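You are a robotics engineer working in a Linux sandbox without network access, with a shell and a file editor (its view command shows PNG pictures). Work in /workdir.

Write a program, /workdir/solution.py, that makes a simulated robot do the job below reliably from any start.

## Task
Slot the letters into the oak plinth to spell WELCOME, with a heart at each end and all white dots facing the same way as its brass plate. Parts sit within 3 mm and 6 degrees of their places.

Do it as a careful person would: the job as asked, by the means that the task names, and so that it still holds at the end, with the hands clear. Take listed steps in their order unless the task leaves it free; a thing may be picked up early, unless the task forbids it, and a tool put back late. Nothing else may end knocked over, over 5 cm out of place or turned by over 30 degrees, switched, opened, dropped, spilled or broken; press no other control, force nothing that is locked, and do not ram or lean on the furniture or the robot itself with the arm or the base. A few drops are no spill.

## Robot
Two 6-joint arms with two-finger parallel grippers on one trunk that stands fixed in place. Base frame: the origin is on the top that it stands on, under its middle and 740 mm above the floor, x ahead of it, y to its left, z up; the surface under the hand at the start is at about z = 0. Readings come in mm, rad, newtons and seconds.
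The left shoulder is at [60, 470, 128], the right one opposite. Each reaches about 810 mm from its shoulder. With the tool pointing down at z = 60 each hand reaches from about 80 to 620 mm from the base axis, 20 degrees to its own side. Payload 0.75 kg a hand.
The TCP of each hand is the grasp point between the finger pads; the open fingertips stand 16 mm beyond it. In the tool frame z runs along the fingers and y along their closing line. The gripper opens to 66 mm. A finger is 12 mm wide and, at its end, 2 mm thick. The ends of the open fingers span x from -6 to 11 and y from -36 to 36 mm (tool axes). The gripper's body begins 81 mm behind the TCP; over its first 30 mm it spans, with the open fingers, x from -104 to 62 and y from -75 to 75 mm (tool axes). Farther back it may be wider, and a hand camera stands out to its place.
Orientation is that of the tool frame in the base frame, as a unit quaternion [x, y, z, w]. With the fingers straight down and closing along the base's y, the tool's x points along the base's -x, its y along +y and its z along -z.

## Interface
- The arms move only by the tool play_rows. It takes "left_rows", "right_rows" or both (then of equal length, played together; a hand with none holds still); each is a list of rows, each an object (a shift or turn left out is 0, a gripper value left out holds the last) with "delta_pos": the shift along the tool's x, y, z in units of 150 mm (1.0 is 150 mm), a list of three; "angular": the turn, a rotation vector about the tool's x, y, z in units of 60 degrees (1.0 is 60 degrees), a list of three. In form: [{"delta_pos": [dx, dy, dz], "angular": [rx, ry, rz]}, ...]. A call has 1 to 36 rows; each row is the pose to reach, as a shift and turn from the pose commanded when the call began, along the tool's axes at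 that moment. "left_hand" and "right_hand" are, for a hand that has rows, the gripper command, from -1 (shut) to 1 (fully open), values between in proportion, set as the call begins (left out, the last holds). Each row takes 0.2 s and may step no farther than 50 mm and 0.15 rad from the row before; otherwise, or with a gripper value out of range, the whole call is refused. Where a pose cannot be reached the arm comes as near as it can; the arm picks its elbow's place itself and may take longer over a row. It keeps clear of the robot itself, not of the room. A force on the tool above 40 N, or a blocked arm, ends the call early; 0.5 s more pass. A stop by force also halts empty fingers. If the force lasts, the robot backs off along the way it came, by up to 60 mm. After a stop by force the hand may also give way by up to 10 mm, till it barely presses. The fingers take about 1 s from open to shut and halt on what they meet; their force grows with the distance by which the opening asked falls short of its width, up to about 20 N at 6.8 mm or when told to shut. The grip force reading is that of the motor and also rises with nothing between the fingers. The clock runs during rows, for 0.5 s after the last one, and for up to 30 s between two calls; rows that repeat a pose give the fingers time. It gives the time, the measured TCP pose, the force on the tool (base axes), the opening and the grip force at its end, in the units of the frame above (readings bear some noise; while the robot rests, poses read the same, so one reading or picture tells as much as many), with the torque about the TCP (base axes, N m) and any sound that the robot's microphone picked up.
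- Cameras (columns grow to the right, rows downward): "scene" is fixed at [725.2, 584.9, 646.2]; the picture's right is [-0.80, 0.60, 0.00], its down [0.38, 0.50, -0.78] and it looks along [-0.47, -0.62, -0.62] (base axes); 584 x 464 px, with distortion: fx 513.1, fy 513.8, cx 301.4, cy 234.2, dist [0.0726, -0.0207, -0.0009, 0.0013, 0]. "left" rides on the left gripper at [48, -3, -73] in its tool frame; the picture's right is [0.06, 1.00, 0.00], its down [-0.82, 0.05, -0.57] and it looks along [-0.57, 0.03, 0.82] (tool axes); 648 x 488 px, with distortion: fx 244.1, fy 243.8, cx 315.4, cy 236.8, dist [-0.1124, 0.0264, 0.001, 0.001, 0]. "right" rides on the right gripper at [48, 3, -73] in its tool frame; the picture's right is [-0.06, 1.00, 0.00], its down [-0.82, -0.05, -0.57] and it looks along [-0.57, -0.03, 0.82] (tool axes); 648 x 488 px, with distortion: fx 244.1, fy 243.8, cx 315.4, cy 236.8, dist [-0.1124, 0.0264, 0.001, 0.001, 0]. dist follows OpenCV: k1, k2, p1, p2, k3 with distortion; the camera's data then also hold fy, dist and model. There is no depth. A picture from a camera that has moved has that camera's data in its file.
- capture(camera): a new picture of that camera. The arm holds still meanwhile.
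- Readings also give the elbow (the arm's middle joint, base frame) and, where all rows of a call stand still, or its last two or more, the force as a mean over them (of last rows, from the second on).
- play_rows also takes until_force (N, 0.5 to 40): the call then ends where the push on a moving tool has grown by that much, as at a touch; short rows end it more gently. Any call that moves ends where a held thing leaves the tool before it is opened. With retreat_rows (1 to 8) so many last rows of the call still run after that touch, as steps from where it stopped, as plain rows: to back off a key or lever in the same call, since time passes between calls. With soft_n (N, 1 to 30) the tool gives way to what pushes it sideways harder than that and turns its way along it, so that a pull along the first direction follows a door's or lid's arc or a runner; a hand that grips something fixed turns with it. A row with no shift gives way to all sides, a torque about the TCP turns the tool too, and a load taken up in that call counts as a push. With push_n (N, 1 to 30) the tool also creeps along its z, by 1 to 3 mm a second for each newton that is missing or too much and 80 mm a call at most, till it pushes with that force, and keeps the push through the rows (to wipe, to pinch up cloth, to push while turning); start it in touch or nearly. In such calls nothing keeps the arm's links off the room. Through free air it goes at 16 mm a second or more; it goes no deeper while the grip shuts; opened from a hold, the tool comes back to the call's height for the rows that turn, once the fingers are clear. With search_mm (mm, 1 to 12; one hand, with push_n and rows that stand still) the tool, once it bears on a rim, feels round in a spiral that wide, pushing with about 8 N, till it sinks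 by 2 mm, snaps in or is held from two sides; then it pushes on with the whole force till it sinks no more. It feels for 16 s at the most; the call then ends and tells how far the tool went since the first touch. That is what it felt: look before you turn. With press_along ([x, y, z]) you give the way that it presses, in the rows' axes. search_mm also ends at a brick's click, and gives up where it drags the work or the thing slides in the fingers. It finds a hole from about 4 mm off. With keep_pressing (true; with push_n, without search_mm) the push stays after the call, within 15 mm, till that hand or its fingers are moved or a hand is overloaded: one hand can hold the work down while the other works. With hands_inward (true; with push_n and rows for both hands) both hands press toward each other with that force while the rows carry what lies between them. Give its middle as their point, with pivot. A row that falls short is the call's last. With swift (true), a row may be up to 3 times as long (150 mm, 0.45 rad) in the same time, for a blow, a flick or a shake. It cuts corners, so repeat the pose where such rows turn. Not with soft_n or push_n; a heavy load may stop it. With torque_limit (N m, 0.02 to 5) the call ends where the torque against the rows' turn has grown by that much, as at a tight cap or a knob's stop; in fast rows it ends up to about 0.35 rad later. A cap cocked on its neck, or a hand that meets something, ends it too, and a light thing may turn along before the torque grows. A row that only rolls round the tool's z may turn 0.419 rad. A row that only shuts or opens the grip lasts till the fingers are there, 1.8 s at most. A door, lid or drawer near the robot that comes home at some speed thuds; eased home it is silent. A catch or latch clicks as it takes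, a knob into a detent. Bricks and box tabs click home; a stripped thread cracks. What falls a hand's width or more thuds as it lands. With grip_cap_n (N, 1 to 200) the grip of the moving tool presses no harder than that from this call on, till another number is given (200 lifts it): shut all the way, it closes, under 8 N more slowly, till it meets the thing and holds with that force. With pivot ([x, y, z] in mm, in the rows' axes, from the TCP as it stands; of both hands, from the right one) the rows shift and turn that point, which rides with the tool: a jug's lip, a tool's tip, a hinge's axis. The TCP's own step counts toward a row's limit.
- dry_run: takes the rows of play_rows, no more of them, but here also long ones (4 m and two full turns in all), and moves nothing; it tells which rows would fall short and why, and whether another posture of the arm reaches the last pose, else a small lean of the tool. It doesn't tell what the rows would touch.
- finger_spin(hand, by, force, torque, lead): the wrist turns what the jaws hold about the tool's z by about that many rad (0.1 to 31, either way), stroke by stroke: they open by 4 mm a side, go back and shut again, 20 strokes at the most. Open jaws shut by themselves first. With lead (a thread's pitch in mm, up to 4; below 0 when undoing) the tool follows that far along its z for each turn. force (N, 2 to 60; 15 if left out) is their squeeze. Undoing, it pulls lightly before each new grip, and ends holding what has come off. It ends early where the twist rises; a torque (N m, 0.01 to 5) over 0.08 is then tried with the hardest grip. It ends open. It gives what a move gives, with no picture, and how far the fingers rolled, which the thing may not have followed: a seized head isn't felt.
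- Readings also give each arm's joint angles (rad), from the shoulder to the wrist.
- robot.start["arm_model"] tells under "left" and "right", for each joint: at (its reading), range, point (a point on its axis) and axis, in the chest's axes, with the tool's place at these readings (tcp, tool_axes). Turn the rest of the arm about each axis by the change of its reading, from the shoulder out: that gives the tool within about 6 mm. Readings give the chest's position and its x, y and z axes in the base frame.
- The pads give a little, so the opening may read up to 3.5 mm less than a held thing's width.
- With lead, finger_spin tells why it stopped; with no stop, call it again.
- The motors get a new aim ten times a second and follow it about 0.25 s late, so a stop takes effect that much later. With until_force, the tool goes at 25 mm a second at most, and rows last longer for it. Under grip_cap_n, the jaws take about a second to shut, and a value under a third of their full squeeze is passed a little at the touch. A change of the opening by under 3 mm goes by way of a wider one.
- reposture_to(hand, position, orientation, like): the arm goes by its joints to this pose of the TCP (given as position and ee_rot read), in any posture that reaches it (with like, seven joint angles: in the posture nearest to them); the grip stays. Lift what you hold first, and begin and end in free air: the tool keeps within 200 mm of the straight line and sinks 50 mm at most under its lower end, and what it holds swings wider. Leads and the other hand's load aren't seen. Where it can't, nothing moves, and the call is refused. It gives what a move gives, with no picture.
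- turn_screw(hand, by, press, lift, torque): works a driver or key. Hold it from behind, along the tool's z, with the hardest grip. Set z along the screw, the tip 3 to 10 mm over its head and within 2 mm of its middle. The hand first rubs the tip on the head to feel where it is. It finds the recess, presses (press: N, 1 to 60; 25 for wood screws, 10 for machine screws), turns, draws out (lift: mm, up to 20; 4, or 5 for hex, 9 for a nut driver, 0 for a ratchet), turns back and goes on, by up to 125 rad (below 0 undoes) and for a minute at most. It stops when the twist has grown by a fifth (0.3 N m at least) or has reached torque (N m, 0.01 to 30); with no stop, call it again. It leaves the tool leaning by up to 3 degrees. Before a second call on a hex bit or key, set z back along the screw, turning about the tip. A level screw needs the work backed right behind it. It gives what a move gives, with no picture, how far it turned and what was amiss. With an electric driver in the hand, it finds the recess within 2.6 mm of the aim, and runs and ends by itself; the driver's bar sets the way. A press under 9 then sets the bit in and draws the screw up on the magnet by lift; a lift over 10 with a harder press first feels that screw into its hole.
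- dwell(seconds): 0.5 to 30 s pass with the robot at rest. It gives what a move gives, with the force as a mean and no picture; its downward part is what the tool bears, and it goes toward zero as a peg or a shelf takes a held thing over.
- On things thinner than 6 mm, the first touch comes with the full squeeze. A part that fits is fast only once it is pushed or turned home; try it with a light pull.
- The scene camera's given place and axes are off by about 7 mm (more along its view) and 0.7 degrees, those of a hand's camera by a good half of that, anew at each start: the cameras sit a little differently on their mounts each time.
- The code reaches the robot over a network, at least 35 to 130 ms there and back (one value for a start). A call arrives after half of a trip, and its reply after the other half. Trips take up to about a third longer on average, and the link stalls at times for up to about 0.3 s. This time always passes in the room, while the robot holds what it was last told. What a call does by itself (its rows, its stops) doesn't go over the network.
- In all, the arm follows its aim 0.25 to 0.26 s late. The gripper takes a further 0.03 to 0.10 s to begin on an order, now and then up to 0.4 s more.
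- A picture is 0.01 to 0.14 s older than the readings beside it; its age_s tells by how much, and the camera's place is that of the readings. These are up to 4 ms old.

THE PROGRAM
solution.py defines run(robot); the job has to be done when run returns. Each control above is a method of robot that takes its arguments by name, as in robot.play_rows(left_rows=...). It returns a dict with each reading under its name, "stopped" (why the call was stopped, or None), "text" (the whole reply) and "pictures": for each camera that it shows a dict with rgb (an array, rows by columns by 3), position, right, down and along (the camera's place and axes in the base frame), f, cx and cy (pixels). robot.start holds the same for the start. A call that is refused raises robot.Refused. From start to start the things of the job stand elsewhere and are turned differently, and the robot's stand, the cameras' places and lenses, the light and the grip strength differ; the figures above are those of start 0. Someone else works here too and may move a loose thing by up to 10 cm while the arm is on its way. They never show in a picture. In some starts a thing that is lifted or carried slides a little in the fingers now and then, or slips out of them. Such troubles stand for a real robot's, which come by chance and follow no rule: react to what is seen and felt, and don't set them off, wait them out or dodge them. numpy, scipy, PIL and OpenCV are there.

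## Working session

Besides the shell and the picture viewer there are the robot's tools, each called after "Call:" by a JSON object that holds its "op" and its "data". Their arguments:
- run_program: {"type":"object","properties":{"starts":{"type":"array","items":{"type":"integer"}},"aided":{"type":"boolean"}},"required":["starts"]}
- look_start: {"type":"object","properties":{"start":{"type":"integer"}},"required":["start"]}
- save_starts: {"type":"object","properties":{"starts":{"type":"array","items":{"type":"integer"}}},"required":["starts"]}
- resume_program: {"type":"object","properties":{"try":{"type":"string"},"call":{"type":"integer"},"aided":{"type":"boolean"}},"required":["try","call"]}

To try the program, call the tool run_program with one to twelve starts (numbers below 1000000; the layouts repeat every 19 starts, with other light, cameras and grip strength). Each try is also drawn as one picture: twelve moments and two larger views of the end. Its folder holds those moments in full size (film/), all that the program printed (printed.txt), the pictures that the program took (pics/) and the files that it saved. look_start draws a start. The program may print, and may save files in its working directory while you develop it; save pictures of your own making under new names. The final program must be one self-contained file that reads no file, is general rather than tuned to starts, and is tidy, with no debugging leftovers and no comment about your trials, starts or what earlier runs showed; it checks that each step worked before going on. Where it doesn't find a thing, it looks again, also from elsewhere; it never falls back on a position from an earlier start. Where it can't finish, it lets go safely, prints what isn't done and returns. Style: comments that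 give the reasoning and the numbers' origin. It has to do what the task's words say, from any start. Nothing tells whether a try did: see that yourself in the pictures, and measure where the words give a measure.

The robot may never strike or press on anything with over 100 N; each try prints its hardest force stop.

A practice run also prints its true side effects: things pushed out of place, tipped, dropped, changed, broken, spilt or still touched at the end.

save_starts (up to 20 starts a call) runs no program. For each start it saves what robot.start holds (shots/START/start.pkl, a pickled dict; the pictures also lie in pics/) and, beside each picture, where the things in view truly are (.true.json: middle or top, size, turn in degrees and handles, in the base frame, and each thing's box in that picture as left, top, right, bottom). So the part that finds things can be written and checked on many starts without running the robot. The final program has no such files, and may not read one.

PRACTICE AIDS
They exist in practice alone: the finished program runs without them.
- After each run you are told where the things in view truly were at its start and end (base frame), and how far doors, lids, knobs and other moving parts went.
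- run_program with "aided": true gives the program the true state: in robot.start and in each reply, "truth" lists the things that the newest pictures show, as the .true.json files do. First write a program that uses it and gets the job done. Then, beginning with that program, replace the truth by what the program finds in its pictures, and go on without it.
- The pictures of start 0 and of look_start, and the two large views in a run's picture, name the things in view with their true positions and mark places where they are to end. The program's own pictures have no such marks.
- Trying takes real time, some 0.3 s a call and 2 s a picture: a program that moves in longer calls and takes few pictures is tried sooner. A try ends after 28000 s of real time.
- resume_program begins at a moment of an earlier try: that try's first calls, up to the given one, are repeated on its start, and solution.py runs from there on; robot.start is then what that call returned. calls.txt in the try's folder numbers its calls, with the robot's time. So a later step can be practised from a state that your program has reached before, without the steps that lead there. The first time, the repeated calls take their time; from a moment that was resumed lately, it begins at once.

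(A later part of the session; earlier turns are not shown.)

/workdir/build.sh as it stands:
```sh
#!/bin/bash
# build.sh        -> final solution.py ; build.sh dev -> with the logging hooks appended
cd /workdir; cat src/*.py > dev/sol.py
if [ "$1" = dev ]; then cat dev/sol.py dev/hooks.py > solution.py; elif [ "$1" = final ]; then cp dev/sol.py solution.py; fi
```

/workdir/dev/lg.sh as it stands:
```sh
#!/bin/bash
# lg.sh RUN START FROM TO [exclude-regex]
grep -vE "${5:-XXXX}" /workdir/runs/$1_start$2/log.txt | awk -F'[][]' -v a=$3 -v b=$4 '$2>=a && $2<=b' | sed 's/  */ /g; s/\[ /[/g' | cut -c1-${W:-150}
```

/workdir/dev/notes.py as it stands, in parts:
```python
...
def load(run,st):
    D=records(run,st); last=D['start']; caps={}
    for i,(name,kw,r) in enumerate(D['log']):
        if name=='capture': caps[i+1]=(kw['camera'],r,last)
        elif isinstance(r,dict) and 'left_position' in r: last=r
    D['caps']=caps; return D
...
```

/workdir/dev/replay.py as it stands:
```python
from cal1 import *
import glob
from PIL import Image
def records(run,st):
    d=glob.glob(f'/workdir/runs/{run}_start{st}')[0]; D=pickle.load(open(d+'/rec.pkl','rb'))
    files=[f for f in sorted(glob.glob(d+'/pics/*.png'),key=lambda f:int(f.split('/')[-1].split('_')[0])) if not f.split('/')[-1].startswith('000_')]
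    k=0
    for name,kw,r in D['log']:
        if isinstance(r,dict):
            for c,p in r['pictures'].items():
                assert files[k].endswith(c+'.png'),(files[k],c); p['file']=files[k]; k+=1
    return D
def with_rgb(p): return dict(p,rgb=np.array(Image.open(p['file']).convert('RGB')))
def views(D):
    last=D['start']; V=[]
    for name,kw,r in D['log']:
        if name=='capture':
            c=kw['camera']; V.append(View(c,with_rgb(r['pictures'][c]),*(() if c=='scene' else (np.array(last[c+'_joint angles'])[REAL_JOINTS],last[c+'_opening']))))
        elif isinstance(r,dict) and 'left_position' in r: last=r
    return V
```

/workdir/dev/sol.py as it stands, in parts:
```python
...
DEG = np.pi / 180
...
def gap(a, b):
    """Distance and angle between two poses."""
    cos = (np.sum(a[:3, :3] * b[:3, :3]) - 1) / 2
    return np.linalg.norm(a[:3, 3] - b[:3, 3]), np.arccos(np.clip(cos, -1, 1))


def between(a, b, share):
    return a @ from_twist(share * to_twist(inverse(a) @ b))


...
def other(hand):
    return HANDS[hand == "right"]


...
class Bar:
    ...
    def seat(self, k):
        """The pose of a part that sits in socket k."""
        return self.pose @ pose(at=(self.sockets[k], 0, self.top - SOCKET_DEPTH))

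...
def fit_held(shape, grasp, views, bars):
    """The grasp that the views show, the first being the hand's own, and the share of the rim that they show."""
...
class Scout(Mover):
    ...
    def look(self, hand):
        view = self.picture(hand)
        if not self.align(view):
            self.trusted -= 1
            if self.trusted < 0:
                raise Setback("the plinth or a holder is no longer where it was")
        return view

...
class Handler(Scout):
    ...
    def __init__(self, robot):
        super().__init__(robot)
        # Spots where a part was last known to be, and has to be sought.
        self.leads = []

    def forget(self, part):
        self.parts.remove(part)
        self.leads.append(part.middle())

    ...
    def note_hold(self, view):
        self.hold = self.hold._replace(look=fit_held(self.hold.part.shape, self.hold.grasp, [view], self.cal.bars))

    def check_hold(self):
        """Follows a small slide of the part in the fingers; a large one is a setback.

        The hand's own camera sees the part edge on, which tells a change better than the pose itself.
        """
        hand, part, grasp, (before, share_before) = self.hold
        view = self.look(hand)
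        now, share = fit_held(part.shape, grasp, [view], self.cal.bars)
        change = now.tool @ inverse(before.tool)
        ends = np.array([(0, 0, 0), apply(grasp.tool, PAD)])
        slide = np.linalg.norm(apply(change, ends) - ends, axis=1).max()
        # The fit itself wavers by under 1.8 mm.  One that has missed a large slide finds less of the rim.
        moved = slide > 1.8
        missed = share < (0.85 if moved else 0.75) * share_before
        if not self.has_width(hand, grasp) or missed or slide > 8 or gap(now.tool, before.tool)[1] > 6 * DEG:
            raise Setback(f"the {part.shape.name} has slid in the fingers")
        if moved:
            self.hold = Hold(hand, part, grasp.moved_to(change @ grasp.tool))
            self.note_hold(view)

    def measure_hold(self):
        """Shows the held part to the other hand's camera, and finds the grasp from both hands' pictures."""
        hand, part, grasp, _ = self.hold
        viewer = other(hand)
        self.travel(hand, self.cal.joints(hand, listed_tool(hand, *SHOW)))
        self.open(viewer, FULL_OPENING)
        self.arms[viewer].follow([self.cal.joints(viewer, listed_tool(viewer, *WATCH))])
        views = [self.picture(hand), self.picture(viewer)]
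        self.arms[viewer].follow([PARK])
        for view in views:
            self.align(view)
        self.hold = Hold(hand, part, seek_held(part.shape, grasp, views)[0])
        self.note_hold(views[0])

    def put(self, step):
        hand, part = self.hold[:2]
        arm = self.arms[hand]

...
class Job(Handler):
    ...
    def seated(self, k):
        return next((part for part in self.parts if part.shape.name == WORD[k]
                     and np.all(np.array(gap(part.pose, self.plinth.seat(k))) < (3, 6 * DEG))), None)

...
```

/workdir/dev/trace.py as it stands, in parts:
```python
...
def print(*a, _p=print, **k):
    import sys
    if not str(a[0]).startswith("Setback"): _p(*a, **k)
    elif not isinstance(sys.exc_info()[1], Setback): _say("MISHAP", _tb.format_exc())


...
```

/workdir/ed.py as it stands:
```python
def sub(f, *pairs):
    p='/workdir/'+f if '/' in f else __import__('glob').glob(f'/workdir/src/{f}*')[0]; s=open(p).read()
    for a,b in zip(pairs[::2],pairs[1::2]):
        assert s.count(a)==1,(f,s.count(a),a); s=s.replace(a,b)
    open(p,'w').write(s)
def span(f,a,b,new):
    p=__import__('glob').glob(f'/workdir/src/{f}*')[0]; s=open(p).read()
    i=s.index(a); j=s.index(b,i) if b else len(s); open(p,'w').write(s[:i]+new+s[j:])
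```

```bash
cd /workdir; rm dev/FLIP; ./build.sh final; python dev/sum.py 028; grep -E "FLIPPED|INSPECT|DOTS" runs/028*/log.txt | sed 's/runs.028_start//; s/.log.txt//; s/np.float..//g' | cut -c1-150; for s in 313; do awk '{print $4}' runs/026_start$s/calls.txt | sort | uniq -c; done;  awk '{print $4}' runs/028_start318/calls.txt | sort | uniq -c
```

```text
028_start316 SURVEY@46 M->6r(t) ~ M->6r O->5r ~ w f ~ E->7l ~ w heart->8l ~ w f mv0 ~ [228 heart doesn't go down] m again ~ C->4r L->3l(t) L->3r E->2r W->1l(t) W->1r heart->0r [415 heart has slid in fingers] m again [432 heart has slid in fingers] m again ~ ~ REMEASURE@475 M->6l(t) M->6l ~ REMEASURE@526 heart->8l END@561 real 795 

028_start317 SURVEY@46 O->5r M->6r C->4r E->7l L->3r heart->8l E->2r W->1l(t) W->1r heart->0r REMEASURE@289 M->6l(t) M->6l REMEASURE@341 W->1r END@383 real 631 

028_start318 SURVEY@46 O->5l C->4r M->6r(t) M->6l L->3l w E->7l E->2r heart->8l ~ ~ W->1l(t) W->1r w heart->0rB(t) heart->0rB(t) heart->0r REMEASURE@777 O->5l ~ w REMEASURE@812 heart->8l END@863 real 802 

028_start319 SURVEY@46 O->5r M->6r w E->7l w C->4r heart->8l L->3l(t) L->3r E->2r W->1l(t) W->1r heart->0r REMEASURE@340 M->6l(t) ~ M->6l w REMEASURE@398 W->1r END@434 real 687 

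028_start320 SURVEY@46 M->6r [57 M has slid in fingers] m again E->7l [85 E has slid in fingers] m again(t) E->7l ~ O->5r C->4r ~ w f [170 C has slid in fingers] m again heart->8l L->3r E->2r ~ ~ w f ~ W->1r heart->0r ~ REMEASURE@328 M->6l REMEASURE@362 heart->8l ~ [397 plinth or a holder is no longer where it was] BARS END@417 real 765 

028_start321 SURVEY@64 O->5r mv0 mv0 w M->6r C->4r E->7l ~ L->3r [173 L has slid in fingers] m again heart->8l E->2rB(t) [265 E doesn't look as expected] search E->2r(t) ~ E->2r W->1r heart->0r REMEASURE@385 M->6l ~ REMEASURE@417 W->1r END@463 real 671 

316:[46] FLIPPED M
316:[206] FLIPPED heart
316:[397] DOTS heart 0.44 1.44
316:[451] INSPECT
316:[462] DOTS M 0.47 1.47
316:[466] DOTS heart 0.47 1.47
316:[466] INSPECTED False [('O', (1.4)), ('W', (0.9)), ('M', (1.5)), ('heart', (1.5)), ('heart', (1.0))]
316:[548] INSPECT
316:[559] INSPECTED True [('O', (1.4)), ('W', (1.1)), ('M', (1.1)), ('heart', (1.1)), ('heart', (1.0))]
317:[48] DOTS O 0.58 1.58
317:[70] FLIPPED M
317:[200] FLIPPED W
317:[261] INSPECT
317:[268] DOTS W 0.48 0.87
317:[270] DOTS M 0.33 1.33
317:[280] DOTS heart 0.54 0.86
317:[280] INSPECTED False [('W', (0.9)), ('O', (1.2)), ('M', (1.3)), ('heart', (0.9)), ('heart', (1.0))]
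317:[362] INSPECT
317:[381] DOTS M 0.3 1.59
317:[381] INSPECTED True [('W', (1.4)), ('O', (0.7)), ('M', (1.6)), ('heart', (0.7)), ('heart', (1.3))]
318:[48] DOTS O 0.39 1.39
318:[48] FLIPPED O
318:[197] DOTS heart 0.58 1.58
318:[197] FLIPPED heart
318:[220] DOTS W 0.57 1.57
318:[742] INSPECT
318:[758] DOTS O 0.35 0.82
318:[760] DOTS M 0.56 0.99
318:[768] DOTS heart 0.28 0.8
318:[768] INSPECTED False [('O', (0.8)), ('W', (0.9)), ('M', (1.0)), ('heart', (0.8)), ('heart', (0.8))]
318:[834] INSPECT
318:[851] DOTS M 0.56 0.99
318:[861] DOTS heart 0.3 0.81
318:[861] INSPECTED True [('O', (0.9)), ('W', (0.9)), ('M', (1.0)), ('heart', (0.8)), ('heart', (0.8))]
319:[49] DOTS O 0.28 1.28
319:[77] DOTS M 0.21 0.88
319:[77] FLIPPED M
319:[144] DOTS heart 0.41 1.41
319:[256] FLIPPED W
319:[316] INSPECT
319:[330] DOTS W 0.28 0.86
319:[330] INSPECTED False [('O', (1.8)), ('M', (0.9)), ('W', (0.9)), ('heart', (0.8)), ('heart', (1.1))]
319:[421] INSPECT
319:[432] INSPECTED True [('O', (1.8)), ('M', (1.6)), ('W', (0.8)), ('heart', (0.7)), ('heart', (1.1))]
320:[46] FLIPPED M
320:[129] DOTS O 0.26 0.94
320:[191] DOTS heart 0.27 1.24
320:[191] FLIPPED heart
320:[303] INSPECT
320:[317] DOTS heart 0.3 1.24
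320:[317] INSPECTED False [('W', (1.3)), ('M', (0.9)), ('O', (1.3)), ('heart', (1.1)), ('heart', (1.2))]
320:[386] INSPECT
320:[400] INSPECT
320:[415] INSPECTED True [('W', (2.1)), ('M', (0.7)), ('O', (1.3)), ('heart', (1.5)), ('heart', (1.2))]
321:[68] DOTS O 0.34 1.34
321:[98] DOTS M 0.26 0.93
321:[98] FLIPPED M
321:[194] DOTS heart 0.21 0.96
321:[322] FLIPPED W
321:[360] INSPECT
321:[376] DOTS M 0.05 1.49
321:[376] INSPECTED False [('W', (1.2)), ('M', (1.5)), ('O', (0.7)), ('heart', (0.9)), ('heart', (1.3))]
321:[439] INSPECT
321:[457] DOTS heart 0.6 1.6
321:[461] DOTS M 0.57 1.11
321:[461] INSPECTED True [('W', (0.9)), ('M', (1.1)), ('O', (1.0)), ('heart', (0.9)), ('heart', (1.6))]
    115 capture
    380 dry_run
    249 play_rows
      7 reposture_to
    140 capture
    420 dry_run
    300 play_rows
      3 reposture_to
```

```bash
cd /workdir; cp solution.py dev/final_v2.py; ./build.sh dev; W=170 dev/lg.sh 028 320 386 400; W=170 dev/lg.sh 028 316 206 232
```

```text
[386] look left [(40, 40), (0, 0), (35, 36)] slack [0. 0. -0.1 0. -0. -0. ]
[386] locate heart [1.1 0.9 0.2 -0.1 -0.3 -0.1] share 0.93 TRUTH d [3. 1. 0.5] dyaw 0.1 tilt 0 (est 0.3)
[386] INSPECT
[390] look right [(6, 6), (33, 33), (0, 0)] slack [0.1 -0.1 0. 0. 0. 0. ]
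[390] locate W [0.4 0.4 -0. 0.3 -0.1 -0.2] share 0.93 TRUTH d [2.3 0.9 -0.2] dyaw 0.1 tilt 0 (est 0.4)
[390] locate E [0.4 0.2 0.1 0.2 -0.1 0.1] share 0.92 TRUTH d [1.7 0.8 0.1] dyaw -0.8 tilt 0 (est 0.5)
[392] look right [(8, 8), (20, 20), (22, 22)] slack [0.1 0.1 0.1 -0. 0. 0. ]
[392] locate C [0.9 -0.4 0.3 -0.3 -0.1 0.8] share 0.97 TRUTH d [3.2 1.8 -0. ] dyaw 0.6 tilt 0 (est 0.9)
[392] locate heart [0.3 0.2 0. -0.1 -0.1 0.7] share 0.65 TRUTH d [2.1 0.9 0.6] dyaw 1.4 tilt 0 (est 0.2)
[392] locate O [0.7 -0.5 0.3 -0.4 0.2 -0.9] share 0.95 TRUTH d [2.7 1.3 0.4] dyaw -2.1 tilt 0 (est 1.0)
[397] look left [(1, 1), (1, 5), (18, 66)] slack [0. 0. 0. 0. 0. 0.]
[397] SETBACK the plinth or a holder is no longer where it was
[400] BARS [array([0.1, -0.1, 0. ]), array([-0.5, -0.6, -0. ]), array([-0.7, -0.4, 0.1])]
[400] INSPECT
[206] look left [(63, 63), (48, 48), (0, 0)] slack [0.2 0.1 0.2 -0. -0. -0. ]
[206] locate E [0.9 -0.4 0.2 -0.2 0. -0.1] share 0.96 TRUTH d [-1.9 -0.6 -0.3] dyaw -1.0 tilt 0 (est 0.2)
[206] FLIPPED heart
[206] PICK heart->8 left A pad [-1. 0. 41.] x [-1. 0. 0.] lean 0>0 cost 0.8 SEAT
[209] look left [(0, 0), (7, 7), (0, 0)] slack [-0.1 -0.1 -0. 0. -0. -0. ]
[209] locate heart [-0.2 0.7 0.1 -0. -0. -0.1] share 0.95 TRUTH d [-1.3 1.3 0.3] dyaw 179.2 tilt 0 (est 0.2)
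[212] look left [(0, 0), (0, 0), (0, 0)] slack [0. 0. 0. 0. 0. 0.]
[212] note [-0.5 0.4 1.1 -0.1 0.2 -0.3] share 0.90 TRUTH d [-1.3 1.1 0.3] dyaw 179.0 tilt 0 (est 0.5)
[213] glide miss [-0.1 -1.8 -1.8] ang 0.2 z 76.6 F [0.5 -1.2 -3.4]
[213] held 16.9 24.1 off plan [0.2 0. 1.6 0. 0. 0. ]
[217] look left [(44, 44), (53, 53), (0, 0)] slack [0.3 0. 0.1 -0. 0. -0. ]
[217] note [-0.3 0.3 1. -0.1 -0. -0.3] share 0.94 TRUTH d [-0.6 -0.6 -0.6] dyaw 179.4 tilt 4 (est 3.4)
[217] check* [2.1 -0. -0.3 -0.2 -2.2 0.3] share 0.94/0.90 TRUTH d [-0.6 -0.6 -0.6] dyaw 179.4 tilt 4 (est 3.4)
[219] look left [(27, 27), (27, 27), (0, 0)] slack [-0.1 -0.1 -0.1 0. -0. -0. ]
[219] check [0.2 -0.1 -0.1 -0.1 -0.1 -0. ] share 0.94/0.94 TRUTH d [-1.5 -1. -0.4] dyaw 179.3 tilt 2 (est 0.5)
[220] glide miss [0.5 -0.7 -2.5] ang 0.4 z 79.2 F [11.4 -9.3 0.4]
[221] glide miss [0.8 -0.4 -1.4] ang 0.2 z 80.3 F [7.8 -5.4 -0.7]
[222] glide miss [0.3 0.5 7. ] ang 0.5 z 76.7 F [7.8 -6.3 4. ]
[223] WIGGLE [0.8 -2.3 7.7] F [-12.1 7.6 3.7]
[225] FEEL ['the left tool went since the first touch: [-9.1, -1.7, -4.8]']
[226] glide miss [1.1 0.6 8.8] ang 0.9 z 72.5 F [4.5 -3. 17.4]
[227] glide miss [-0.1 0.1 8.9] ang 0.8 z 72.6 F [3.7 -2. 18.6]
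[228] MOVED 0 [-0. 2. 0.9]
[228] look left [(17, 17), (23, 23), (0, 0)] slack [-0. 0. -0. 0. -0. -0.]
[228] note [-2.1 0.5 1.6 0.1 1.8 -0.3] share 0.94 TRUTH d [-0.5 1. -1. ] dyaw 179.6 tilt 8 (est 5.0)
[228] check* [-1. 0.2 3.9 0.6 3.1 -0.4] share 0.91/0.94 TRUTH d [-0.5 1. -1. ] dyaw 179.6 tilt 8 (est 5.0)
[228] SETBACK the heart doesn't go down
```

Call:
{"op": "run_program", "data": {"starts": [322,326,328,329,332,333], "aided": true}}

```text
start 322: the program ran to its end; ended at 598 s after 302 calls; force stops 0; side effects: none; picture: runs/029_start322/film.png
truly, at the start (base frame, mm): oak plinth middle [533.0, -104.0, 15.0], turned -96.0 degrees; dotted heart middle [385.0, -345.0, 37.0], turned 90.0 degrees; dotted double-you letter middle [340.0, 168.0, 40.0], turned 160.0 degrees; dotted ee letter middle [239.0, -273.0, 40.0], turned 68.0 degrees; dotted ell letter middle [179.0, -79.0, 40.0], turned -21.0 degrees; dotted cee letter middle [385.0, -185.0, 46.0], turned 90.0 degrees; dotted oh letter middle [271.0, -103.0, 40.0], turned 82.0 degrees; dotted em letter middle [536.0, -435.0, 40.0], turned 91.0 degrees; dotted ee letter middle [256.0, 223.0, 40.0], turned 43.0 degrees; dotted heart middle [413.0, 25.0, 37.0], turned 87.0 degrees; dotted tee letter middle [385.0, -265.0, 46.0], turned 90.0 degrees; letter holder middle [417.0, 105.0, 10.0], turned 87.0 degrees; letter holder middle [385.0, -345.0, 10.0], turned 90.0 degrees
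truly, at the end (base frame, mm): oak plinth middle [534.0, -104.0, 15.0], turned -96.0 degrees; dotted heart middle [512.0, -330.0, 47.0], turned -96.0 degrees; dotted double-you letter middle [551.0, 66.0, 56.0], turned -96.0 degrees; dotted ee letter middle [516.0, -274.0, 56.0], turned -96.0 degrees; dotted ell letter middle [539.0, -47.0, 56.0], turned -96.0 degrees; dotted cee letter middle [534.0, -104.0, 56.0], turned -96.0 degrees; dotted oh letter middle [528.0, -160.0, 56.0], turned -96.0 degrees; dotted em letter middle [522.0, -218.0, 56.0], turned -96.0 degrees; dotted ee letter middle [545.0, 9.0, 56.0], turned -96.0 degrees; dotted heart middle [556.0, 122.0, 47.0], turned -96.0 degrees; letter holder middle [385.0, -345.0, 10.0], turned 90.0 degrees; dotted tee letter middle [385.0, -265.0, 46.0], turned 90.0 degrees
Done: all nine parts are seated.

start 326: the program ran to its end; ended at 711 s after 479 calls; force stops 0; side effects: none; picture: runs/029_start326/film.png
truly, at the start (base frame, mm): oak plinth middle [437.0, -123.0, 15.0], turned 97.0 degrees; dotted heart middle [117.0, -193.0, 31.0], turned -161.0 degrees; dotted double-you letter middle [401.0, 197.0, 40.0], turned -75.0 degrees; dotted ee letter middle [374.0, -435.0, 9.0], turned 63.0 degrees; dotted ell letter middle [82.0, 58.0, 40.0], turned 76.0 degrees; dotted cee letter middle [285.0, -185.0, 46.0], turned 90.0 degrees; dotted oh letter middle [192.0, -57.0, 23.0], turned 175.0 degrees; dotted em letter middle [175.0, -328.0, 40.0], turned -157.0 degrees; dotted ee letter middle [215.0, 262.0, 9.0], turned -115.0 degrees; dotted heart middle [126.0, -96.0, 31.0], turned 43.0 degrees; dotted tee letter middle [285.0, -265.0, 46.0], turned 90.0 degrees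; letter holder middle [295.0, 96.0, 10.0], turned 87.0 degrees; letter holder middle [285.0, -345.0, 10.0], turned 90.0 degrees
truly, at the end (base frame, mm): oak plinth middle [437.0, -123.0, 15.0], turned 97.0 degrees; dotted heart middle [465.0, -350.0, 47.0], turned 97.0 degrees; dotted double-you letter middle [459.0, -294.0, 56.0], turned 97.0 degrees; dotted ee letter middle [452.0, -236.0, 56.0], turned 97.0 degrees; dotted ell letter middle [445.0, -180.0, 56.0], turned 97.0 degrees; dotted cee letter middle [438.0, -123.0, 56.0], turned 97.0 degrees; dotted oh letter middle [430.0, -67.0, 56.0], turned 97.0 degrees; dotted em letter middle [424.0, -10.0, 56.0], turned 97.0 degrees; dotted ee letter middle [417.0, 46.0, 56.0], turned 97.0 degrees; dotted heart middle [410.0, 102.0, 47.0], turned 97.0 degrees; letter holder middle [285.0, -345.0, 10.0], turned 90.0 degrees; dotted tee letter middle [285.0, -265.0, 46.0], turned 90.0 degrees
Done: all nine parts are seated.

start 328: the program ran to its end; ended at 812 s after 407 calls; force stops 0; side effects: none; picture: runs/029_start328/film.png
truly, at the start (base frame, mm): oak plinth middle [558.0, -174.0, 15.0], turned 109.0 degrees; dotted heart middle [272.0, -347.0, 31.0], turned -13.0 degrees; dotted double-you letter middle [493.0, 254.0, 25.0], turned 177.0 degrees; dotted ee letter middle [312.0, -497.0, 22.0], turned -131.0 degrees; dotted ell letter middle [305.0, 129.0, 9.0], turned -106.0 degrees; dotted cee letter middle [316.0, -270.0, 40.0], turned -145.0 degrees; dotted oh letter middle [333.0, -43.0, 40.0], turned 113.0 degrees; dotted em letter middle [236.0, -507.0, 40.0], turned -173.0 degrees; dotted ee letter middle [248.0, 199.0, 40.0], turned 131.0 degrees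; dotted heart middle [395.0, 9.0, 37.0], turned 91.0 degrees; letter holder middle [394.0, 89.0, 10.0], turned 91.0 degrees; dotted tee letter middle [393.0, -277.0, 46.0], turned 90.0 degrees; letter holder middle [393.0, -357.0, 10.0], turned 90.0 degrees
truly, at the end (base frame, mm): oak plinth middle [558.0, -174.0, 15.0], turned 109.0 degrees; dotted heart middle [630.0, -390.0, 47.0], turned 109.0 degrees; dotted double-you letter middle [612.0, -336.0, 56.0], turned 108.0 degrees; dotted ee letter middle [594.0, -282.0, 56.0], turned 109.0 degrees; dotted ell letter middle [577.0, -229.0, 56.0], turned 108.0 degrees; dotted cee letter middle [558.0, -174.0, 56.0], turned 109.0 degrees; dotted oh letter middle [540.0, -120.0, 56.0], turned 108.0 degrees; dotted em letter middle [522.0, -66.0, 56.0], turned 108.0 degrees; dotted ee letter middle [503.0, -12.0, 56.0], turned 109.0 degrees; dotted heart middle [486.0, 42.0, 47.0], turned 109.0 degrees; letter holder middle [393.0, -357.0, 10.0], turned 90.0 degrees; dotted tee letter middle [393.0, -277.0, 46.0], turned 90.0 degrees
Done: all nine parts are seated.

start 329: the program ran to its end; ended at 717 s after 372 calls; force stops 0; side effects: none; picture: runs/029_start329/film.png
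truly, at the start (base frame, mm): oak plinth middle [511.0, -149.0, 15.0], turned 92.0 degrees; dotted heart middle [278.0, -281.0, 31.0], turned 66.0 degrees; dotted double-you letter middle [518.0, 220.0, 40.0], turned -6.0 degrees; dotted ee letter middle [229.0, -322.0, 40.0], turned -81.0 degrees; dotted ell letter middle [151.0, 28.0, 40.0], turned -94.0 degrees; dotted cee letter middle [301.0, -202.0, 40.0], turned -142.0 degrees; dotted oh letter middle [334.0, -27.0, 40.0], turned 91.0 degrees; dotted em letter middle [234.0, -528.0, 40.0], turned -73.0 degrees; dotted ee letter middle [285.0, 243.0, 9.0], turned 58.0 degrees; dotted heart middle [265.0, -75.0, 31.0], turned 144.0 degrees; letter holder middle [385.0, 85.0, 10.0], turned 90.0 degrees; dotted tee letter middle [385.0, -265.0, 46.0], turned 90.0 degrees; letter holder middle [385.0, -345.0, 10.0], turned 90.0 degrees
truly, at the end (base frame, mm): oak plinth middle [511.0, -150.0, 15.0], turned 92.0 degrees; dotted heart middle [520.0, -378.0, 47.0], turned 91.0 degrees; dotted double-you letter middle [518.0, -321.0, 56.0], turned 93.0 degrees; dotted ee letter middle [516.0, -263.0, 56.0], turned 92.0 degrees; dotted ell letter middle [513.0, -206.0, 56.0], turned 92.0 degrees; dotted cee letter middle [510.0, -150.0, 56.0], turned 92.0 degrees; dotted oh letter middle [508.0, -93.0, 56.0], turned 92.0 degrees; dotted em letter middle [506.0, -35.0, 56.0], turned 92.0 degrees; dotted ee letter middle [503.0, 22.0, 56.0], turned 92.0 degrees; dotted heart middle [502.0, 78.0, 47.0], turned 92.0 degrees; letter holder middle [385.0, -345.0, 10.0], turned 90.0 degrees; dotted tee letter middle [385.0, -265.0, 46.0], turned 90.0 degrees
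Done: all nine parts are seated.

start 332: the program ran to its end; ended at 531 s after 274 calls; force stops 0; side effects: none; picture: runs/029_start332/film.png
truly, at the start (base frame, mm): oak plinth middle [531.0, -141.0, 15.0], turned 105.0 degrees; dotted heart middle [261.0, -267.0, 37.0], turned 84.0 degrees; dotted double-you letter middle [567.0, 200.0, 40.0], turned 153.0 degrees; dotted ee letter middle [376.0, -284.0, 40.0], turned 61.0 degrees; dotted ell letter middle [239.0, -18.0, 40.0], turned 40.0 degrees; dotted cee letter middle [392.0, -211.0, 40.0], turned 106.0 degrees; dotted oh letter middle [319.0, -8.0, 40.0], turned 48.0 degrees; dotted em letter middle [522.0, -503.0, 40.0], turned 150.0 degrees; dotted ee letter middle [467.0, 192.0, 40.0], turned -106.0 degrees; dotted heart middle [385.0, 5.0, 37.0], turned 90.0 degrees; dotted tee letter middle [269.0, -188.0, 46.0], turned 84.0 degrees; letter holder middle [261.0, -267.0, 10.0], turned 84.0 degrees; letter holder middle [385.0, 85.0, 10.0], turned 90.0 degrees
truly, at the end (base frame, mm): oak plinth middle [532.0, -141.0, 15.0], turned 105.0 degrees; dotted heart middle [592.0, -360.0, 47.0], turned 105.0 degrees; dotted double-you letter middle [578.0, -306.0, 56.0], turned 105.0 degrees; dotted ee letter middle [562.0, -250.0, 56.0], turned 106.0 degrees; dotted ell letter middle [547.0, -196.0, 56.0], turned 105.0 degrees; dotted cee letter middle [531.0, -142.0, 56.0], turned 105.0 degrees; dotted oh letter middle [516.0, -86.0, 56.0], turned 105.0 degrees; dotted em letter middle [502.0, -30.0, 56.0], turned 105.0 degrees; dotted ee letter middle [487.0, 23.0, 56.0], turned 105.0 degrees; dotted heart middle [472.0, 78.0, 47.0], turned 105.0 degrees; letter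 holder middle [261.0, -267.0, 10.0], turned 84.0 degrees; dotted tee letter middle [269.0, -188.0, 46.0], turned 84.0 degrees
Done: all nine parts are seated.

start 333: the program ran to its end; ended at 944 s after 913 calls; force stops 0; side effects: none; picture: runs/029_start333/film.png
truly, at the start (base frame, mm): oak plinth middle [529.0, -134.0, 15.0], turned 85.0 degrees; dotted heart middle [269.0, -211.0, 31.0], turned -92.0 degrees; dotted double-you letter middle [544.0, 233.0, 40.0], turned 5.0 degrees; dotted ee letter middle [225.0, -327.0, 40.0], turned 145.0 degrees; dotted ell letter middle [450.0, 145.0, 9.0], turned -35.0 degrees; dotted cee letter middle [329.0, -224.0, 40.0], turned 79.0 degrees; dotted oh letter middle [274.0, -65.0, 40.0], turned -15.0 degrees; dotted em letter middle [268.0, -439.0, 40.0], turned 105.0 degrees; dotted ee letter middle [259.0, 271.0, 40.0], turned 148.0 degrees; dotted heart middle [333.0, -33.0, 24.0], turned -99.0 degrees; dotted tee letter middle [385.0, -265.0, 46.0], turned 90.0 degrees; letter holder middle [379.0, 65.0, 10.0], turned 88.0 degrees; letter holder middle [385.0, -345.0, 10.0], turned 90.0 degrees
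truly, at the end (base frame, mm): oak plinth middle [530.0, -133.0, 15.0], turned 85.0 degrees; dotted heart middle [510.0, -361.0, 47.0], turned 85.0 degrees; dotted double-you letter middle [514.0, -304.0, 56.0], turned 85.0 degrees; dotted ee letter middle [520.0, -247.0, 56.0], turned 84.0 degrees; dotted ell letter middle [524.0, -190.0, 56.0], turned 84.0 degrees; dotted cee letter middle [530.0, -133.0, 56.0], turned 85.0 degrees; dotted oh letter middle [535.0, -76.0, 56.0], turned 85.0 degrees; dotted em letter middle [540.0, -20.0, 56.0], turned 85.0 degrees; dotted ee letter middle [546.0, 36.0, 56.0], turned 85.0 degrees; dotted heart middle [550.0, 93.0, 47.0], turned 85.0 degrees; letter holder middle [385.0, -345.0, 10.0], turned 90.0 degrees; dotted tee letter middle [385.0, -265.0, 46.0], turned 90.0 degrees
Done: all nine parts are seated.
```

```bash
cd /workdir; ./build.sh final; python dev/sum.py 029; grep -E "INSPECTED" runs/029*/log.txt | sed 's/runs.029_start//; s/.log.txt//; s/np.float..//g' | cut -c1-150; awk '{print $4}' runs/029_start333/calls.txt | sort | uniq -c
```

```text
029_start322 SURVEY@46 E->2l L->3r w W->1l w ~ heart->0l(t) heart->0l w C->4r ~ w [183 C has slid in fingers] m again O->5r M->6r E->7r heart->8r END@302 real 524 

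029_start326 SURVEY@46 M->6r E->7lB(t) ~ E->7l w ~ O->5l(t) ~ O->5l(t) ~ [152 way down is not clear] again(t) O->5r C->4r mv0 mv0 heart->8l L->3l(t) L->3r E->2rB(t) E->2r W->1l(t) W->1r ~ heart->0r END@479 real 625 

029_start328 SURVEY@46 E->7l w M->6r heart->8l w O->5r w C->4r w heart->0r L->3lB(t) L->3r W->1l(t) W->1r w E->2r(t) [287 E has slid in fingers] m again(t) [296 E has slid in fingers] m again(t) [307 E has slid in fingers] m again(t) [316 E has slid in fingers] m again(t) [325 E has slid in fingers] m again(t) [343 E doesn't look as expected] search E->2r(t) E->2r w END@407 real 702 

029_start329 SURVEY@46 E->7lB(t) ~ [74 E doesn't look as expected] search E->7l ~ M->6r heart->8l w f O->5r ~ w C->4r L->3r E->2r W->1l(t) [270 W has slid in fingers] m again(t) [284 W has slid in fingers] m again(t) [296 W has slid in fingers] m again(t) W->1r ~ heart->0r ~ ~ END@372 real 624 

029_start332 SURVEY@46 M->6r E->7l O->5r C->4r w heart->8l L->3r E->2r heart->0r W->1l(t) W->1r w END@274 real 486 

029_start333 SURVEY@46 M->6r E->7l ~ w [92 E has slid in fingers] m again [102 E has slid in fingers] m again(t) E->7l ~ ~ heart->8r(t) ~ heart->8r(t) heart->8l ~ O->5r ~ w C->4r mv0 mv0 [277 C has slid in fingers] m again L->3lB(t) [305 L is not between fingers] search L->3lB(t) [641 L has slid in fingers] m again(t) L->3lB(t) [779 L has slid in fingers] m again(t) L->3r E->2r W->1l(t) W->1r w heart->0r ~ END@913 real 812 

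322:[300] INSPECTED True [('W', (2.1)), ('M', (1.1)), ('O', (1.0)), ('heart', (0.9)), ('heart', (1.6))]
326:[477] INSPECTED True [('O', (0.9)), ('M', (0.7)), ('W', (1.0)), ('heart', (0.9)), ('heart', (0.9))]
328:[405] INSPECTED True [('O', (1.8)), ('W', (1.6)), ('M', (1.0)), ('heart', (1.3)), ('heart', (1.3))]
329:[370] INSPECTED True [('M', (1.1)), ('W', (0.8)), ('O', (1.2)), ('heart', (1.1)), ('heart', (0.7))]
332:[272] INSPECTED True [('M', (1.2)), ('W', (0.9)), ('O', (1.8)), ('heart', (0.7)), ('heart', (1.3))]
333:[911] INSPECTED True [('M', (0.8)), ('O', (1.0)), ('W', (0.8)), ('heart', (0.7)), ('heart', (1.1))]
    137 capture
    461 dry_run
    306 play_rows
      9 reposture_to
```

```bash
cd /workdir; W=190 dev/lg.sh 029 328 275 345 "look |glide"; echo; W=190 dev/lg.sh 029 329 258 310 "look |glide"
```

```text
[275] PICK E->2 right A pad [-11. 0. 27.] x [0.5 0. -0.9] lean 35>60 cost 11.7 [290. 0. 0.] yaw 165 up [0 0 100]
[278] locate E [0.1 0.2 -0.1 0.1 0.1 0. ] share 0.95 TRUTH d [-0.5 0. 1.1] dyaw -0.1 tilt 95 (est 94.5)
[282] note [-0.2 -0.7 0.8 -0.9 0.7 -0.1] share 0.93 TRUTH d [0.3 0.3 1.1] dyaw -2.8 tilt 95 (est 94.5)
[283] held 17.3 33.1 off plan [-1.1 0. 0.9 0. -0.2 0. ]
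[287] SETBACK the E has slid in the fingers
[287] check [0. 0.1 0.7 0.2 -0.8 0.1] share 0.65/0.93 TRUTH d [0.5 0.6 -1.3] dyaw 0.1 tilt 1 (est 0.1)
[294] note [0.4 -0.1 0.7 0. -0.5 0.1] share 0.88 TRUTH d [0.5 0.3 -1.7] dyaw -1.4 tilt 60 (est 59.8)
[294] MEASURED [-0.8 -0.6 0.7 -0.7 0.4 -0.2] pad [-11.8 0.2 26.7]
[294] PUT again [290. 0. 0.] yaw 150 up [0 0 100] cost 9.2
[296] SETBACK the E has slid in the fingers
[296] check [-0.2 -0. 0. 0.1 0.1 0.2] share 0.53/0.88 TRUTH d [1.3 -0.6 -0.2] dyaw -1.0 tilt 1 (est 0.3)
[302] note [0.7 -0.1 0.6 0. -1. 0.2] share 0.93 TRUTH d [0.7 -0.4 -0.2] dyaw -0.9 tilt 60 (est 59.5)
[302] MEASURED [-0.2 -0. 0. 0.1 0.3 0. ] pad [-11.8 0.3 26.6]
[303] PUT again [290. 0. 0.] yaw 180 up [0 0 100] cost 9.1
[305] check [-0.3 0.1 0.1 0. 0.1 -0.2] share 0.72/0.93 TRUTH d [0.5 -0.1 0.2] dyaw 0.0 tilt 1 (est 0.3)
[307] SETBACK the E has slid in the fingers
[307] check [-0.8 -0. 0.1 -0.1 0.4 -0.1] share 0.63/0.93 TRUTH d [1.7 0.2 0.2] dyaw -0.2 tilt 1 (est 0.3)
[314] note [0.5 -0.1 0.7 -0. -0.7 0.2] share 0.88 TRUTH d [0.8 -0.5 -1.4] dyaw -1.0 tilt 60 (est 59.7)
[314] MEASURED [0. 0. -0.1 0.1 -0.2 -0.2] pad [-11.7 0.3 26.7]
[314] PUT again [290. 0. 0.] yaw 150 up [0 0 100] cost 9.1
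[316] SETBACK the E has slid in the fingers
[316] check [-0.2 0.1 0. 0.1 0.1 -0.1] share 0.45/0.88 TRUTH d [1.4 0.4 -0.9] dyaw -0.2 tilt 1 (est 0.3)
[322] note [0.5 -0. 0.7 0. -0.6 0.1] share 0.84 TRUTH d [1.1 -0.2 -1.5] dyaw -1.1 tilt 61 (est 59.9)
[322] MEASURED [-0.2 -0. 0. 0. -0.1 0.1] pad [-11.5 0.3 26.7]
[323] PUT again [290. 0. 0.] yaw -165 up [0 0 100] cost 9.1
[325] SETBACK the E has slid in the fingers
[325] check [-0.3 -0.1 0. -0. 0.1 0.1] share 0.62/0.84 TRUTH d [0.9 -0.4 0.2] dyaw -0.2 tilt 1 (est 0.6)
[331] note [0.5 -0. 0.4 -0. -0.7 -0. ] share 0.90 TRUTH d [1.1 -0.8 -0.2] dyaw -0.3 tilt 60 (est 59.8)
[331] MEASURED [0.2 -0. 0.2 -0. -0.2 -0. ] pad [-11.6 0.3 26.5]
[332] PUT again [260.2 20.1 13.2] yaw 89 up [86 0 50] cost 5.1
[334] check [0.1 0.1 -0.1 0.1 0. -0.1] share 0.94/0.90 TRUTH d [2.6 -0.4 0.1] dyaw 0.1 tilt 61 (est 60.1)
[336] check [0. 0.1 -0. 0.1 0. -0.2] share 0.88/0.90 TRUTH d [2.5 0.2 -0.3] dyaw 0.2 tilt 60 (est 59.7)
[340] check [0.2 0.1 -0.1 0.1 -0.1 -0. ] share 0.91/0.90 TRUTH d [2.3 -0.2 1.4] dyaw -0.3 tilt 61 (est 60.2)
[343] locate E [0. 0. 0. 0. 0. 0.] share 0.29 TRUTH d [1.9 23.9 11.1] dyaw 179.3 tilt 95 (est 59.9)
[344] SEARCH [259.9 -14.1 33.1]

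[259] locate E [0.6 -0.3 0.3 -0.1 -0.4 -0.2] share 0.93 TRUTH d [-3.5 -3.7 -0.2] dyaw -0.1 tilt 0 (est 0.4)
[259] PICK W->1 left A pad [-9. 0. 31.] x [-1. 0. 0.] lean 0>0 cost 5.0 [260. 0. 0.] yaw -15 up [0 0 100]
[262] locate W [-0.4 0.1 0.1 0.1 0.2 0. ] share 0.96 TRUTH d [-1.5 -2.9 0.2] dyaw -0.8 tilt 0 (est 0.1)
[266] note [-0.5 0.1 -0.7 -0.4 0.1 -0.2] share 0.82 TRUTH d [-1.5 -2.7 0.2] dyaw -0.1 tilt 0 (est 0.2)
[267] held 17.1 32.7 off plan [-0.2 0. 0.1 0. -0.2 0. ]
[270] SETBACK the W has slid in the fingers
[270] check [0.2 -0.6 1. -1.5 2.6 0. ] share 0.39/0.82 TRUTH d [-4.6 -2.1 11.1] dyaw 0.0 tilt 27 (est 0.2)
[277] note [1.1 0.1 -0. 0.1 -1.3 0. ] share 0.81 TRUTH d [-2.5 -2.7 -1. ] dyaw -0.3 tilt 27 (est 26.6)
[277] MEASURED [-15.5 0.1 -7. -0.4 26.2 -0. ] pad [-10.6 -0.4 37. ]
[277] PUT again [260. 0. 0.] yaw -15 up [0 0 100] cost 5.3
[279] check [-1.5 -0.1 0.6 -0.3 1.3 0.2] share 0.72/0.81 TRUTH d [-3.8 -2.1 -0.2] dyaw -0.7 tilt 0 (est 0.1)
[281] check [-1.6 -0.3 0.7 -0.4 1.2 -0.3] share 0.65/0.81 TRUTH d [-2.7 -1.5 -0.3] dyaw 0.1 tilt 0 (est 0.1)
[284] SETBACK the W has slid in the fingers
[284] check [-2. -0.1 0.6 0.1 2. -0.1] share 0.61/0.81 TRUTH d [-2.4 -2.2 -0.6] dyaw -0.2 tilt 0 (est 0.3)
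[292] note [-1.1 -0.1 0.3 -0.1 1.2 -0.1] share 0.76 TRUTH d [-3.2 -2.8 -1.8] dyaw -0.5 tilt 30 (est 29.8)
[292] MEASURED [-2. 0.2 -1.8 0.3 3.3 -0. ] pad [-10.9 -0.4 38.3]
[292] PUT again [260. 0. 0.] yaw -15 up [0 0 100] cost 5.5
[294] check [0.8 0.1 0.4 -0.1 -1.3 -0.2] share 0.72/0.76 TRUTH d [-2.7 -2.2 -0.8] dyaw -0.2 tilt 0 (est 0.3)
[296] SETBACK the W has slid in the fingers
[296] check [2.1 -0.3 0.1 0.1 -2.9 -1.2] share 0.62/0.76 TRUTH d [-3.3 -2.4 -0.2] dyaw -0.9 tilt 0 (est 0.1)
[303] note [0. -0.1 0.2 -0.1 0.2 -0.1] share 0.71 TRUTH d [-2.9 -1.8 -0.8] dyaw -0.2 tilt 30 (est 29.6)
[303] MEASURED [0.1 0.1 -0.2 0. -0.2 0.2] pad [-10.9 -0.4 38.4]
[303] PUT again [260. 0. 0.] yaw -165 up [0 0 100] cost 5.5
[305] check [-0.5 0.1 0.2 -0.2 0.2 0.5] share 0.88/0.71 TRUTH d [-1.4 -2.4 -1. ] dyaw 0.1 tilt 0 (est 0.2)
[307] check [-0.5 -0.1 0.4 -0.2 -0.2 -0. ] share 0.90/0.71 TRUTH d [-1. -3. 0.2] dyaw -0.1 tilt 0 (est 0.1)
[310] check [-0.6 -0. 0.4 -0.2 -0.2 0.1] share 0.90/0.71 TRUTH d [-1.7 -3.5 -0.6] dyaw 0.1 tilt 1 (est 0.4)
```

```bash
cd /workdir; cat > /tmp/e.py <<'EOF'
from ed import *
sub('88', '''        self.leads = []

''', '''        self.leads = []
        # The share of the held part's rim that the last picture showed.
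        self.last_share = 1.0

''', '''        self.hold = self.hold._replace(look=fit_held(self.hold.part.shape, self.hold.grasp, [view], self.cal.bars))

''', '''        self.hold = self.hold._replace(look=fit_held(self.hold.part.shape, self.hold.grasp, [view], self.cal.bars))
        self.last_share = self.hold.look[1]

''', '''        now, share = fit_held(part.shape, grasp, [view], self.cal.bars)
''', '''        now, self.last_share = fit_held(part.shape, grasp, [view], self.cal.bars)
''', '''        missed = share < (0.85 if moved else 0.75) * share_before
''', '''        missed = self.last_share < (0.85 if moved else 0.75) * share_before
''', '''        viewer = other(hand)
''', '''        viewer, doubted_share = other(hand), self.last_share
''', '''        self.note_hold(views[0])
''', '''        self.note_hold(views[0])
        if close(self.hold.grasp.tool, grasp.tool, 2.5, 2.0):
            # It hasn't moved after all, so the light has hidden its rim, and may do so again.
            self.hold = self.hold._replace(look=(self.hold.look[0], min(self.last_share, doubted_share)))
''')
sub('10', '''def between(a, b, share):''', '''def close(a, b, mm, degrees):
    distance, angle = gap(a, b)
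    return distance < mm and angle < degrees * DEG


def between(a, b, share):''')
sub('90', '''                     and np.all(np.array(gap(part.pose, self.plinth.seat(k))) < (3, 6 * DEG))), None)''',
'''                     and close(part.pose, self.plinth.seat(k), 3.0, 6.0)), None)''')
EOF
PYTHONPATH=. python /tmp/e.py; grep -n "\bclose\b" src/*.py | grep -v "#\|\"\"\""; W=190 dev/lg.sh 029 333 296 312 "look |glide"; W=190 dev/lg.sh 029 333 600 800 "look |glide"
```

```text
src/10_geometry.py:82:def close(a, b, mm, degrees):
src/60_fit.py:80:            info, pull, close = loose.copy(), loose @ back, 0
src/60_fit.py:90:                close += np.sum(rim & (np.abs(miss) < 1.2))
src/60_fit.py:93:        share = (close + 3) / (sum(match[5] for match in matches) + 5)
src/88_handler.py:99:        if close(self.hold.grasp.tool, grasp.tool, 2.5, 2.0):
src/90_job.py:21:                     and close(part.pose, self.plinth.seat(k), 3.0, 6.0)), None)
[297] locate C [0.8 -0.3 0.2 -0. -0.1 0. ] share 0.96 TRUTH d [0.1 -3.2 -0.3] dyaw -0.3 tilt 0 (est 0.1)
[297] PICK L->3 left B pad [-12.9 -4. 65. ] x [-0. -0.3 -1. ] lean 15>75 cost 12.0 [260. 0. 0.] yaw -120 up [0 0 100]
[301] locate L [-0.4 -0.2 -0.3 -0. 0.3 -0.4] share 0.97 TRUTH d [0.6 -3.8 0.5] dyaw -0.6 tilt 90 (est 89.6)
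[305] SETBACK the L is not between the fingers
[307] SEARCH [450.6 141.2 9.5]
[630] PICK L->3 left B pad [0. -4. 17.3] x [-0. 0. 1.] lean 1>0 cost 15.6 [294.2 19.7 9. ] yaw 120 up [0 -100 0]
[634] locate L [-0.1 -0.4 0.1 -0.1 -0.2 -0.4] share 0.95 TRUTH d [0.4 -4. 1. ] dyaw -0.3 tilt 90 (est 89.4)
[637] note [0.2 -0.4 0.3 -0.6 -0.1 -0. ] share 0.96 TRUTH d [-0.7 -3. 1. ] dyaw -0.3 tilt 90 (est 89.4)
[638] held 46.8 32.4 off plan [-1.4 0. 0.8 0. -0.1 0. ]
[641] SETBACK the L has slid in the fingers
[641] check [-0.1 -1.3 -0.3 -7.9 -0.1 -0.4] share 0.96/0.96 TRUTH d [-0.7 -2.7 5.5] dyaw 0.2 tilt 98 (est 89.9)
[647] note [-0.1 -0.3 0.1 0.7 0.2 0.1] share 0.96 TRUTH d [-0.1 -3.9 0. ] dyaw 0.7 tilt 98 (est 99.1)
[647] MEASURED [0.2 -1.5 -0.2 -9.6 -0.5 -1.4] pad [-0. -4.3 15.6]
[756] PUT again [294.2 19.7 9. ] yaw 120 up [0 -100 0] cost 12.3
[758] check [0. -0. 0.1 -0. -0.1 0.3] share 0.96/0.96 TRUTH d [0.3 -2.5 -0.1] dyaw -0.0 tilt 89 (est 89.9)
[760] check [0. -0. 0.1 0.1 -0.1 0.6] share 0.91/0.96 TRUTH d [-0. -2.8 -0.6] dyaw 0.4 tilt 89 (est 89.8)
[762] check [0. 0. 0.1 0.1 -0.1 0.6] share 0.93/0.96 TRUTH d [-0.4 -2.6 -0.1] dyaw -0.2 tilt 89 (est 90.0)
[765] locate L [0. -0.3 0.3 -0. 0.4 -0.3] share 0.95 TRUTH d [0.6 -2.9 0.2] dyaw -0.4 tilt 90 (est 90.0)
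[765] PICK L->3 left B pad [-12.9 -4. 45. ] x [-0. -0.7 -0.7] lean 45>45 cost 10.6 [260. 0. 0.] yaw 165 up [0 0 100]
[771] locate L [-0.4 -0.2 0.2 -0. -0.1 0. ] share 0.87 TRUTH d [0.7 -3.4 0.4] dyaw -0.3 tilt 90 (est 90.1)
[774] note [-0. 0.6 1. 0.9 0. -0.1] share 0.86 TRUTH d [0.2 -3.5 0.5] dyaw -0.3 tilt 90 (est 90.1)
[775] held 10.8 32.9 off plan [-0.6 0. 1.2 0. 0.4 0. ]
[779] SETBACK the L has slid in the fingers
[779] check [0.2 -0.4 0.2 -2.8 -0.7 0.1] share 0.57/0.86 TRUTH d [0.9 -1.7 6.6] dyaw 0.1 tilt 1 (est 0.2)
[785] note [-0. 0.1 0.2 1. 0.1 -0.2] share 0.94 TRUTH d [-0.7 -2.8 1. ] dyaw 0.1 tilt 45 (est 45.2)
[785] MEASURED [0.7 1.1 -5.7 -0.5 -0.8 -0.2] pad [-12.9 -4.3 50.4]
[785] PUT again [260. 0. 0.] yaw 120 up [0 0 100] cost 7.2
[787] check [0.1 -0.3 -0.2 -0.9 -0.3 0.1] share 0.89/0.94 TRUTH d [-0.5 -2.5 0.7] dyaw 0.1 tilt 0 (est 0.2)
[789] check [0.1 -0.3 -0.3 -1.1 -0.2 -0.1] share 0.87/0.94 TRUTH d [-0.6 -3.2 0.5] dyaw -0.0 tilt 0 (est 0.2)
[792] check [0.1 -0.4 -0.3 -1.2 -0.3 0.1] share 0.85/0.94 TRUTH d [0.1 -3.2 -0.5] dyaw -0.1 tilt 0 (est 0.3)
[795] locate L [0.4 1. 0.1 0.1 -0.3 -3.2] share 0.90 TRUTH d [-0.9 -3.3 -0.4] dyaw -3.2 tilt 0 (est 0.3)
[795] PICK L->3 right A pad [-13. 0. 41.] x [1. 0. 0.] lean 0>0 cost 0.8 SEAT
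[799] locate L [-0.1 -1. 0.2 -0.2 -0. 2.6] share 0.95 TRUTH d [-0.1 -3. -0.2] dyaw -0.6 tilt 0 (est 0.3)
```

```bash
cd /workdir; cat > /tmp/e.py <<'EOF'
from ed import *
sub('60', 'info, pull, close = loose.copy()', 'info, pull, hits = loose.copy()', 'close += np.sum(rim', 'hits += np.sum(rim', '(close + 3)', '(hits + 3)')
EOF
PYTHONPATH=. python /tmp/e.py; ./build.sh dev; W=190 dev/lg.sh 029 333 297 320; cd dev; python - <<'EOF'
from notes import *
D=load('029',333)
for i in range(300,307):
    n,k,r=D['log'][i]; print(i+1,n,k.get('left_hand'),r.get('left_opening'),r.get('left_finger_force'),r.get('left_position'),r.get('left_wrist_force'),r.get('stopped'))
for c in sorted(D['caps']):
    if 300<c<320: print(c,[(t['centre'],t['yaw'],t['tilt']) for t in D['caps'][c][1]['truth'] if 'ell' in t['name']])
EOF
```

```text
[297] look right [(115, 115), (0, 0), (57, 57)] slack [0. -0.1 0. -0. 0. 0. ]
[297] locate C [0.8 -0.3 0.2 -0. -0.1 0. ] share 0.96 TRUTH d [0.1 -3.2 -0.3] dyaw -0.3 tilt 0 (est 0.1)
[297] PICK L->3 left B pad [-12.9 -4. 65. ] x [-0. -0.3 -1. ] lean 15>75 cost 12.0 [260. 0. 0.] yaw -120 up [0 0 100]
[301] look left [(0, 0), (0, 0), (37, 37)] slack [-0. 0.2 -0.2 -0. -0. -0. ]
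[301] locate L [-0.4 -0.2 -0.3 -0. 0.3 -0.4] share 0.97 TRUTH d [0.6 -3.8 0.5] dyaw -0.6 tilt 90 (est 89.6)
[303] glide miss [-1.1 -0.6 -0.6] ang 0.4 z 20.9 F [1.1 -1.6 3.1]
[305] SETBACK the L is not between the fingers
[307] SEARCH [450.6 141.2 9.5]
[311] look left [(40, 40), (0, 0), (49, 49)] slack [0.2 -0. 0. -0. 0. -0. ]
[313] look left [(6, 6), (0, 0), (54, 54)] slack [0.1 0. 0.1 -0. 0. -0. ]
[315] look left [(11, 11), (6, 6), (90, 90)] slack [0.1 -0.1 -0.1 0. 0. 0. ]
[319] look right [(8, 8), (18, 18), (77, 77)] slack [0.2 0.1 0.1 -0. 0. -0. ]
[319] found [('L', '[459.3 181.2 9.3] yaw -42 up [1 -100 1]', inf)] total 10
301 capture None None None None None None
302 play_rows None 27.7 0.0 [457.0, 175.6, 24.6] [0.6, -0.6, 2.9] None
303 play_rows None 27.7 0.3 [457.1, 175.7, 24.1] [1.1, -1.6, 3.1] None
304 play_rows -1.0 0.0 26.0 [456.8, 176.7, 22.8] [1.5, -2.6, 3.7] None
305 play_rows -0.1696969696969698 27.0 0.1 [456.9, 177.0, 22.6] [-2.2, 0.9, 1.1] None
306 play_rows None 27.0 0.1 [456.2, 178.7, 142.3] [0.7, -0.9, -2.8] None
307 reposture_to None 27.0 0.1 [456.7, 178.7, 142.1] [4.2, -1.9, 0.6] None
301 [([450.0, 145.0, 9.0], -35.0, 90)]
311 [([485.0, 215.0, 9.0], -41.0, 90)]
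313 [([485.0, 215.0, 9.0], -41.0, 90)]
315 [([485.0, 215.0, 9.0], -41.0, 90)]
319 [([485.0, 215.0, 9.0], -41.0, 90)]
```

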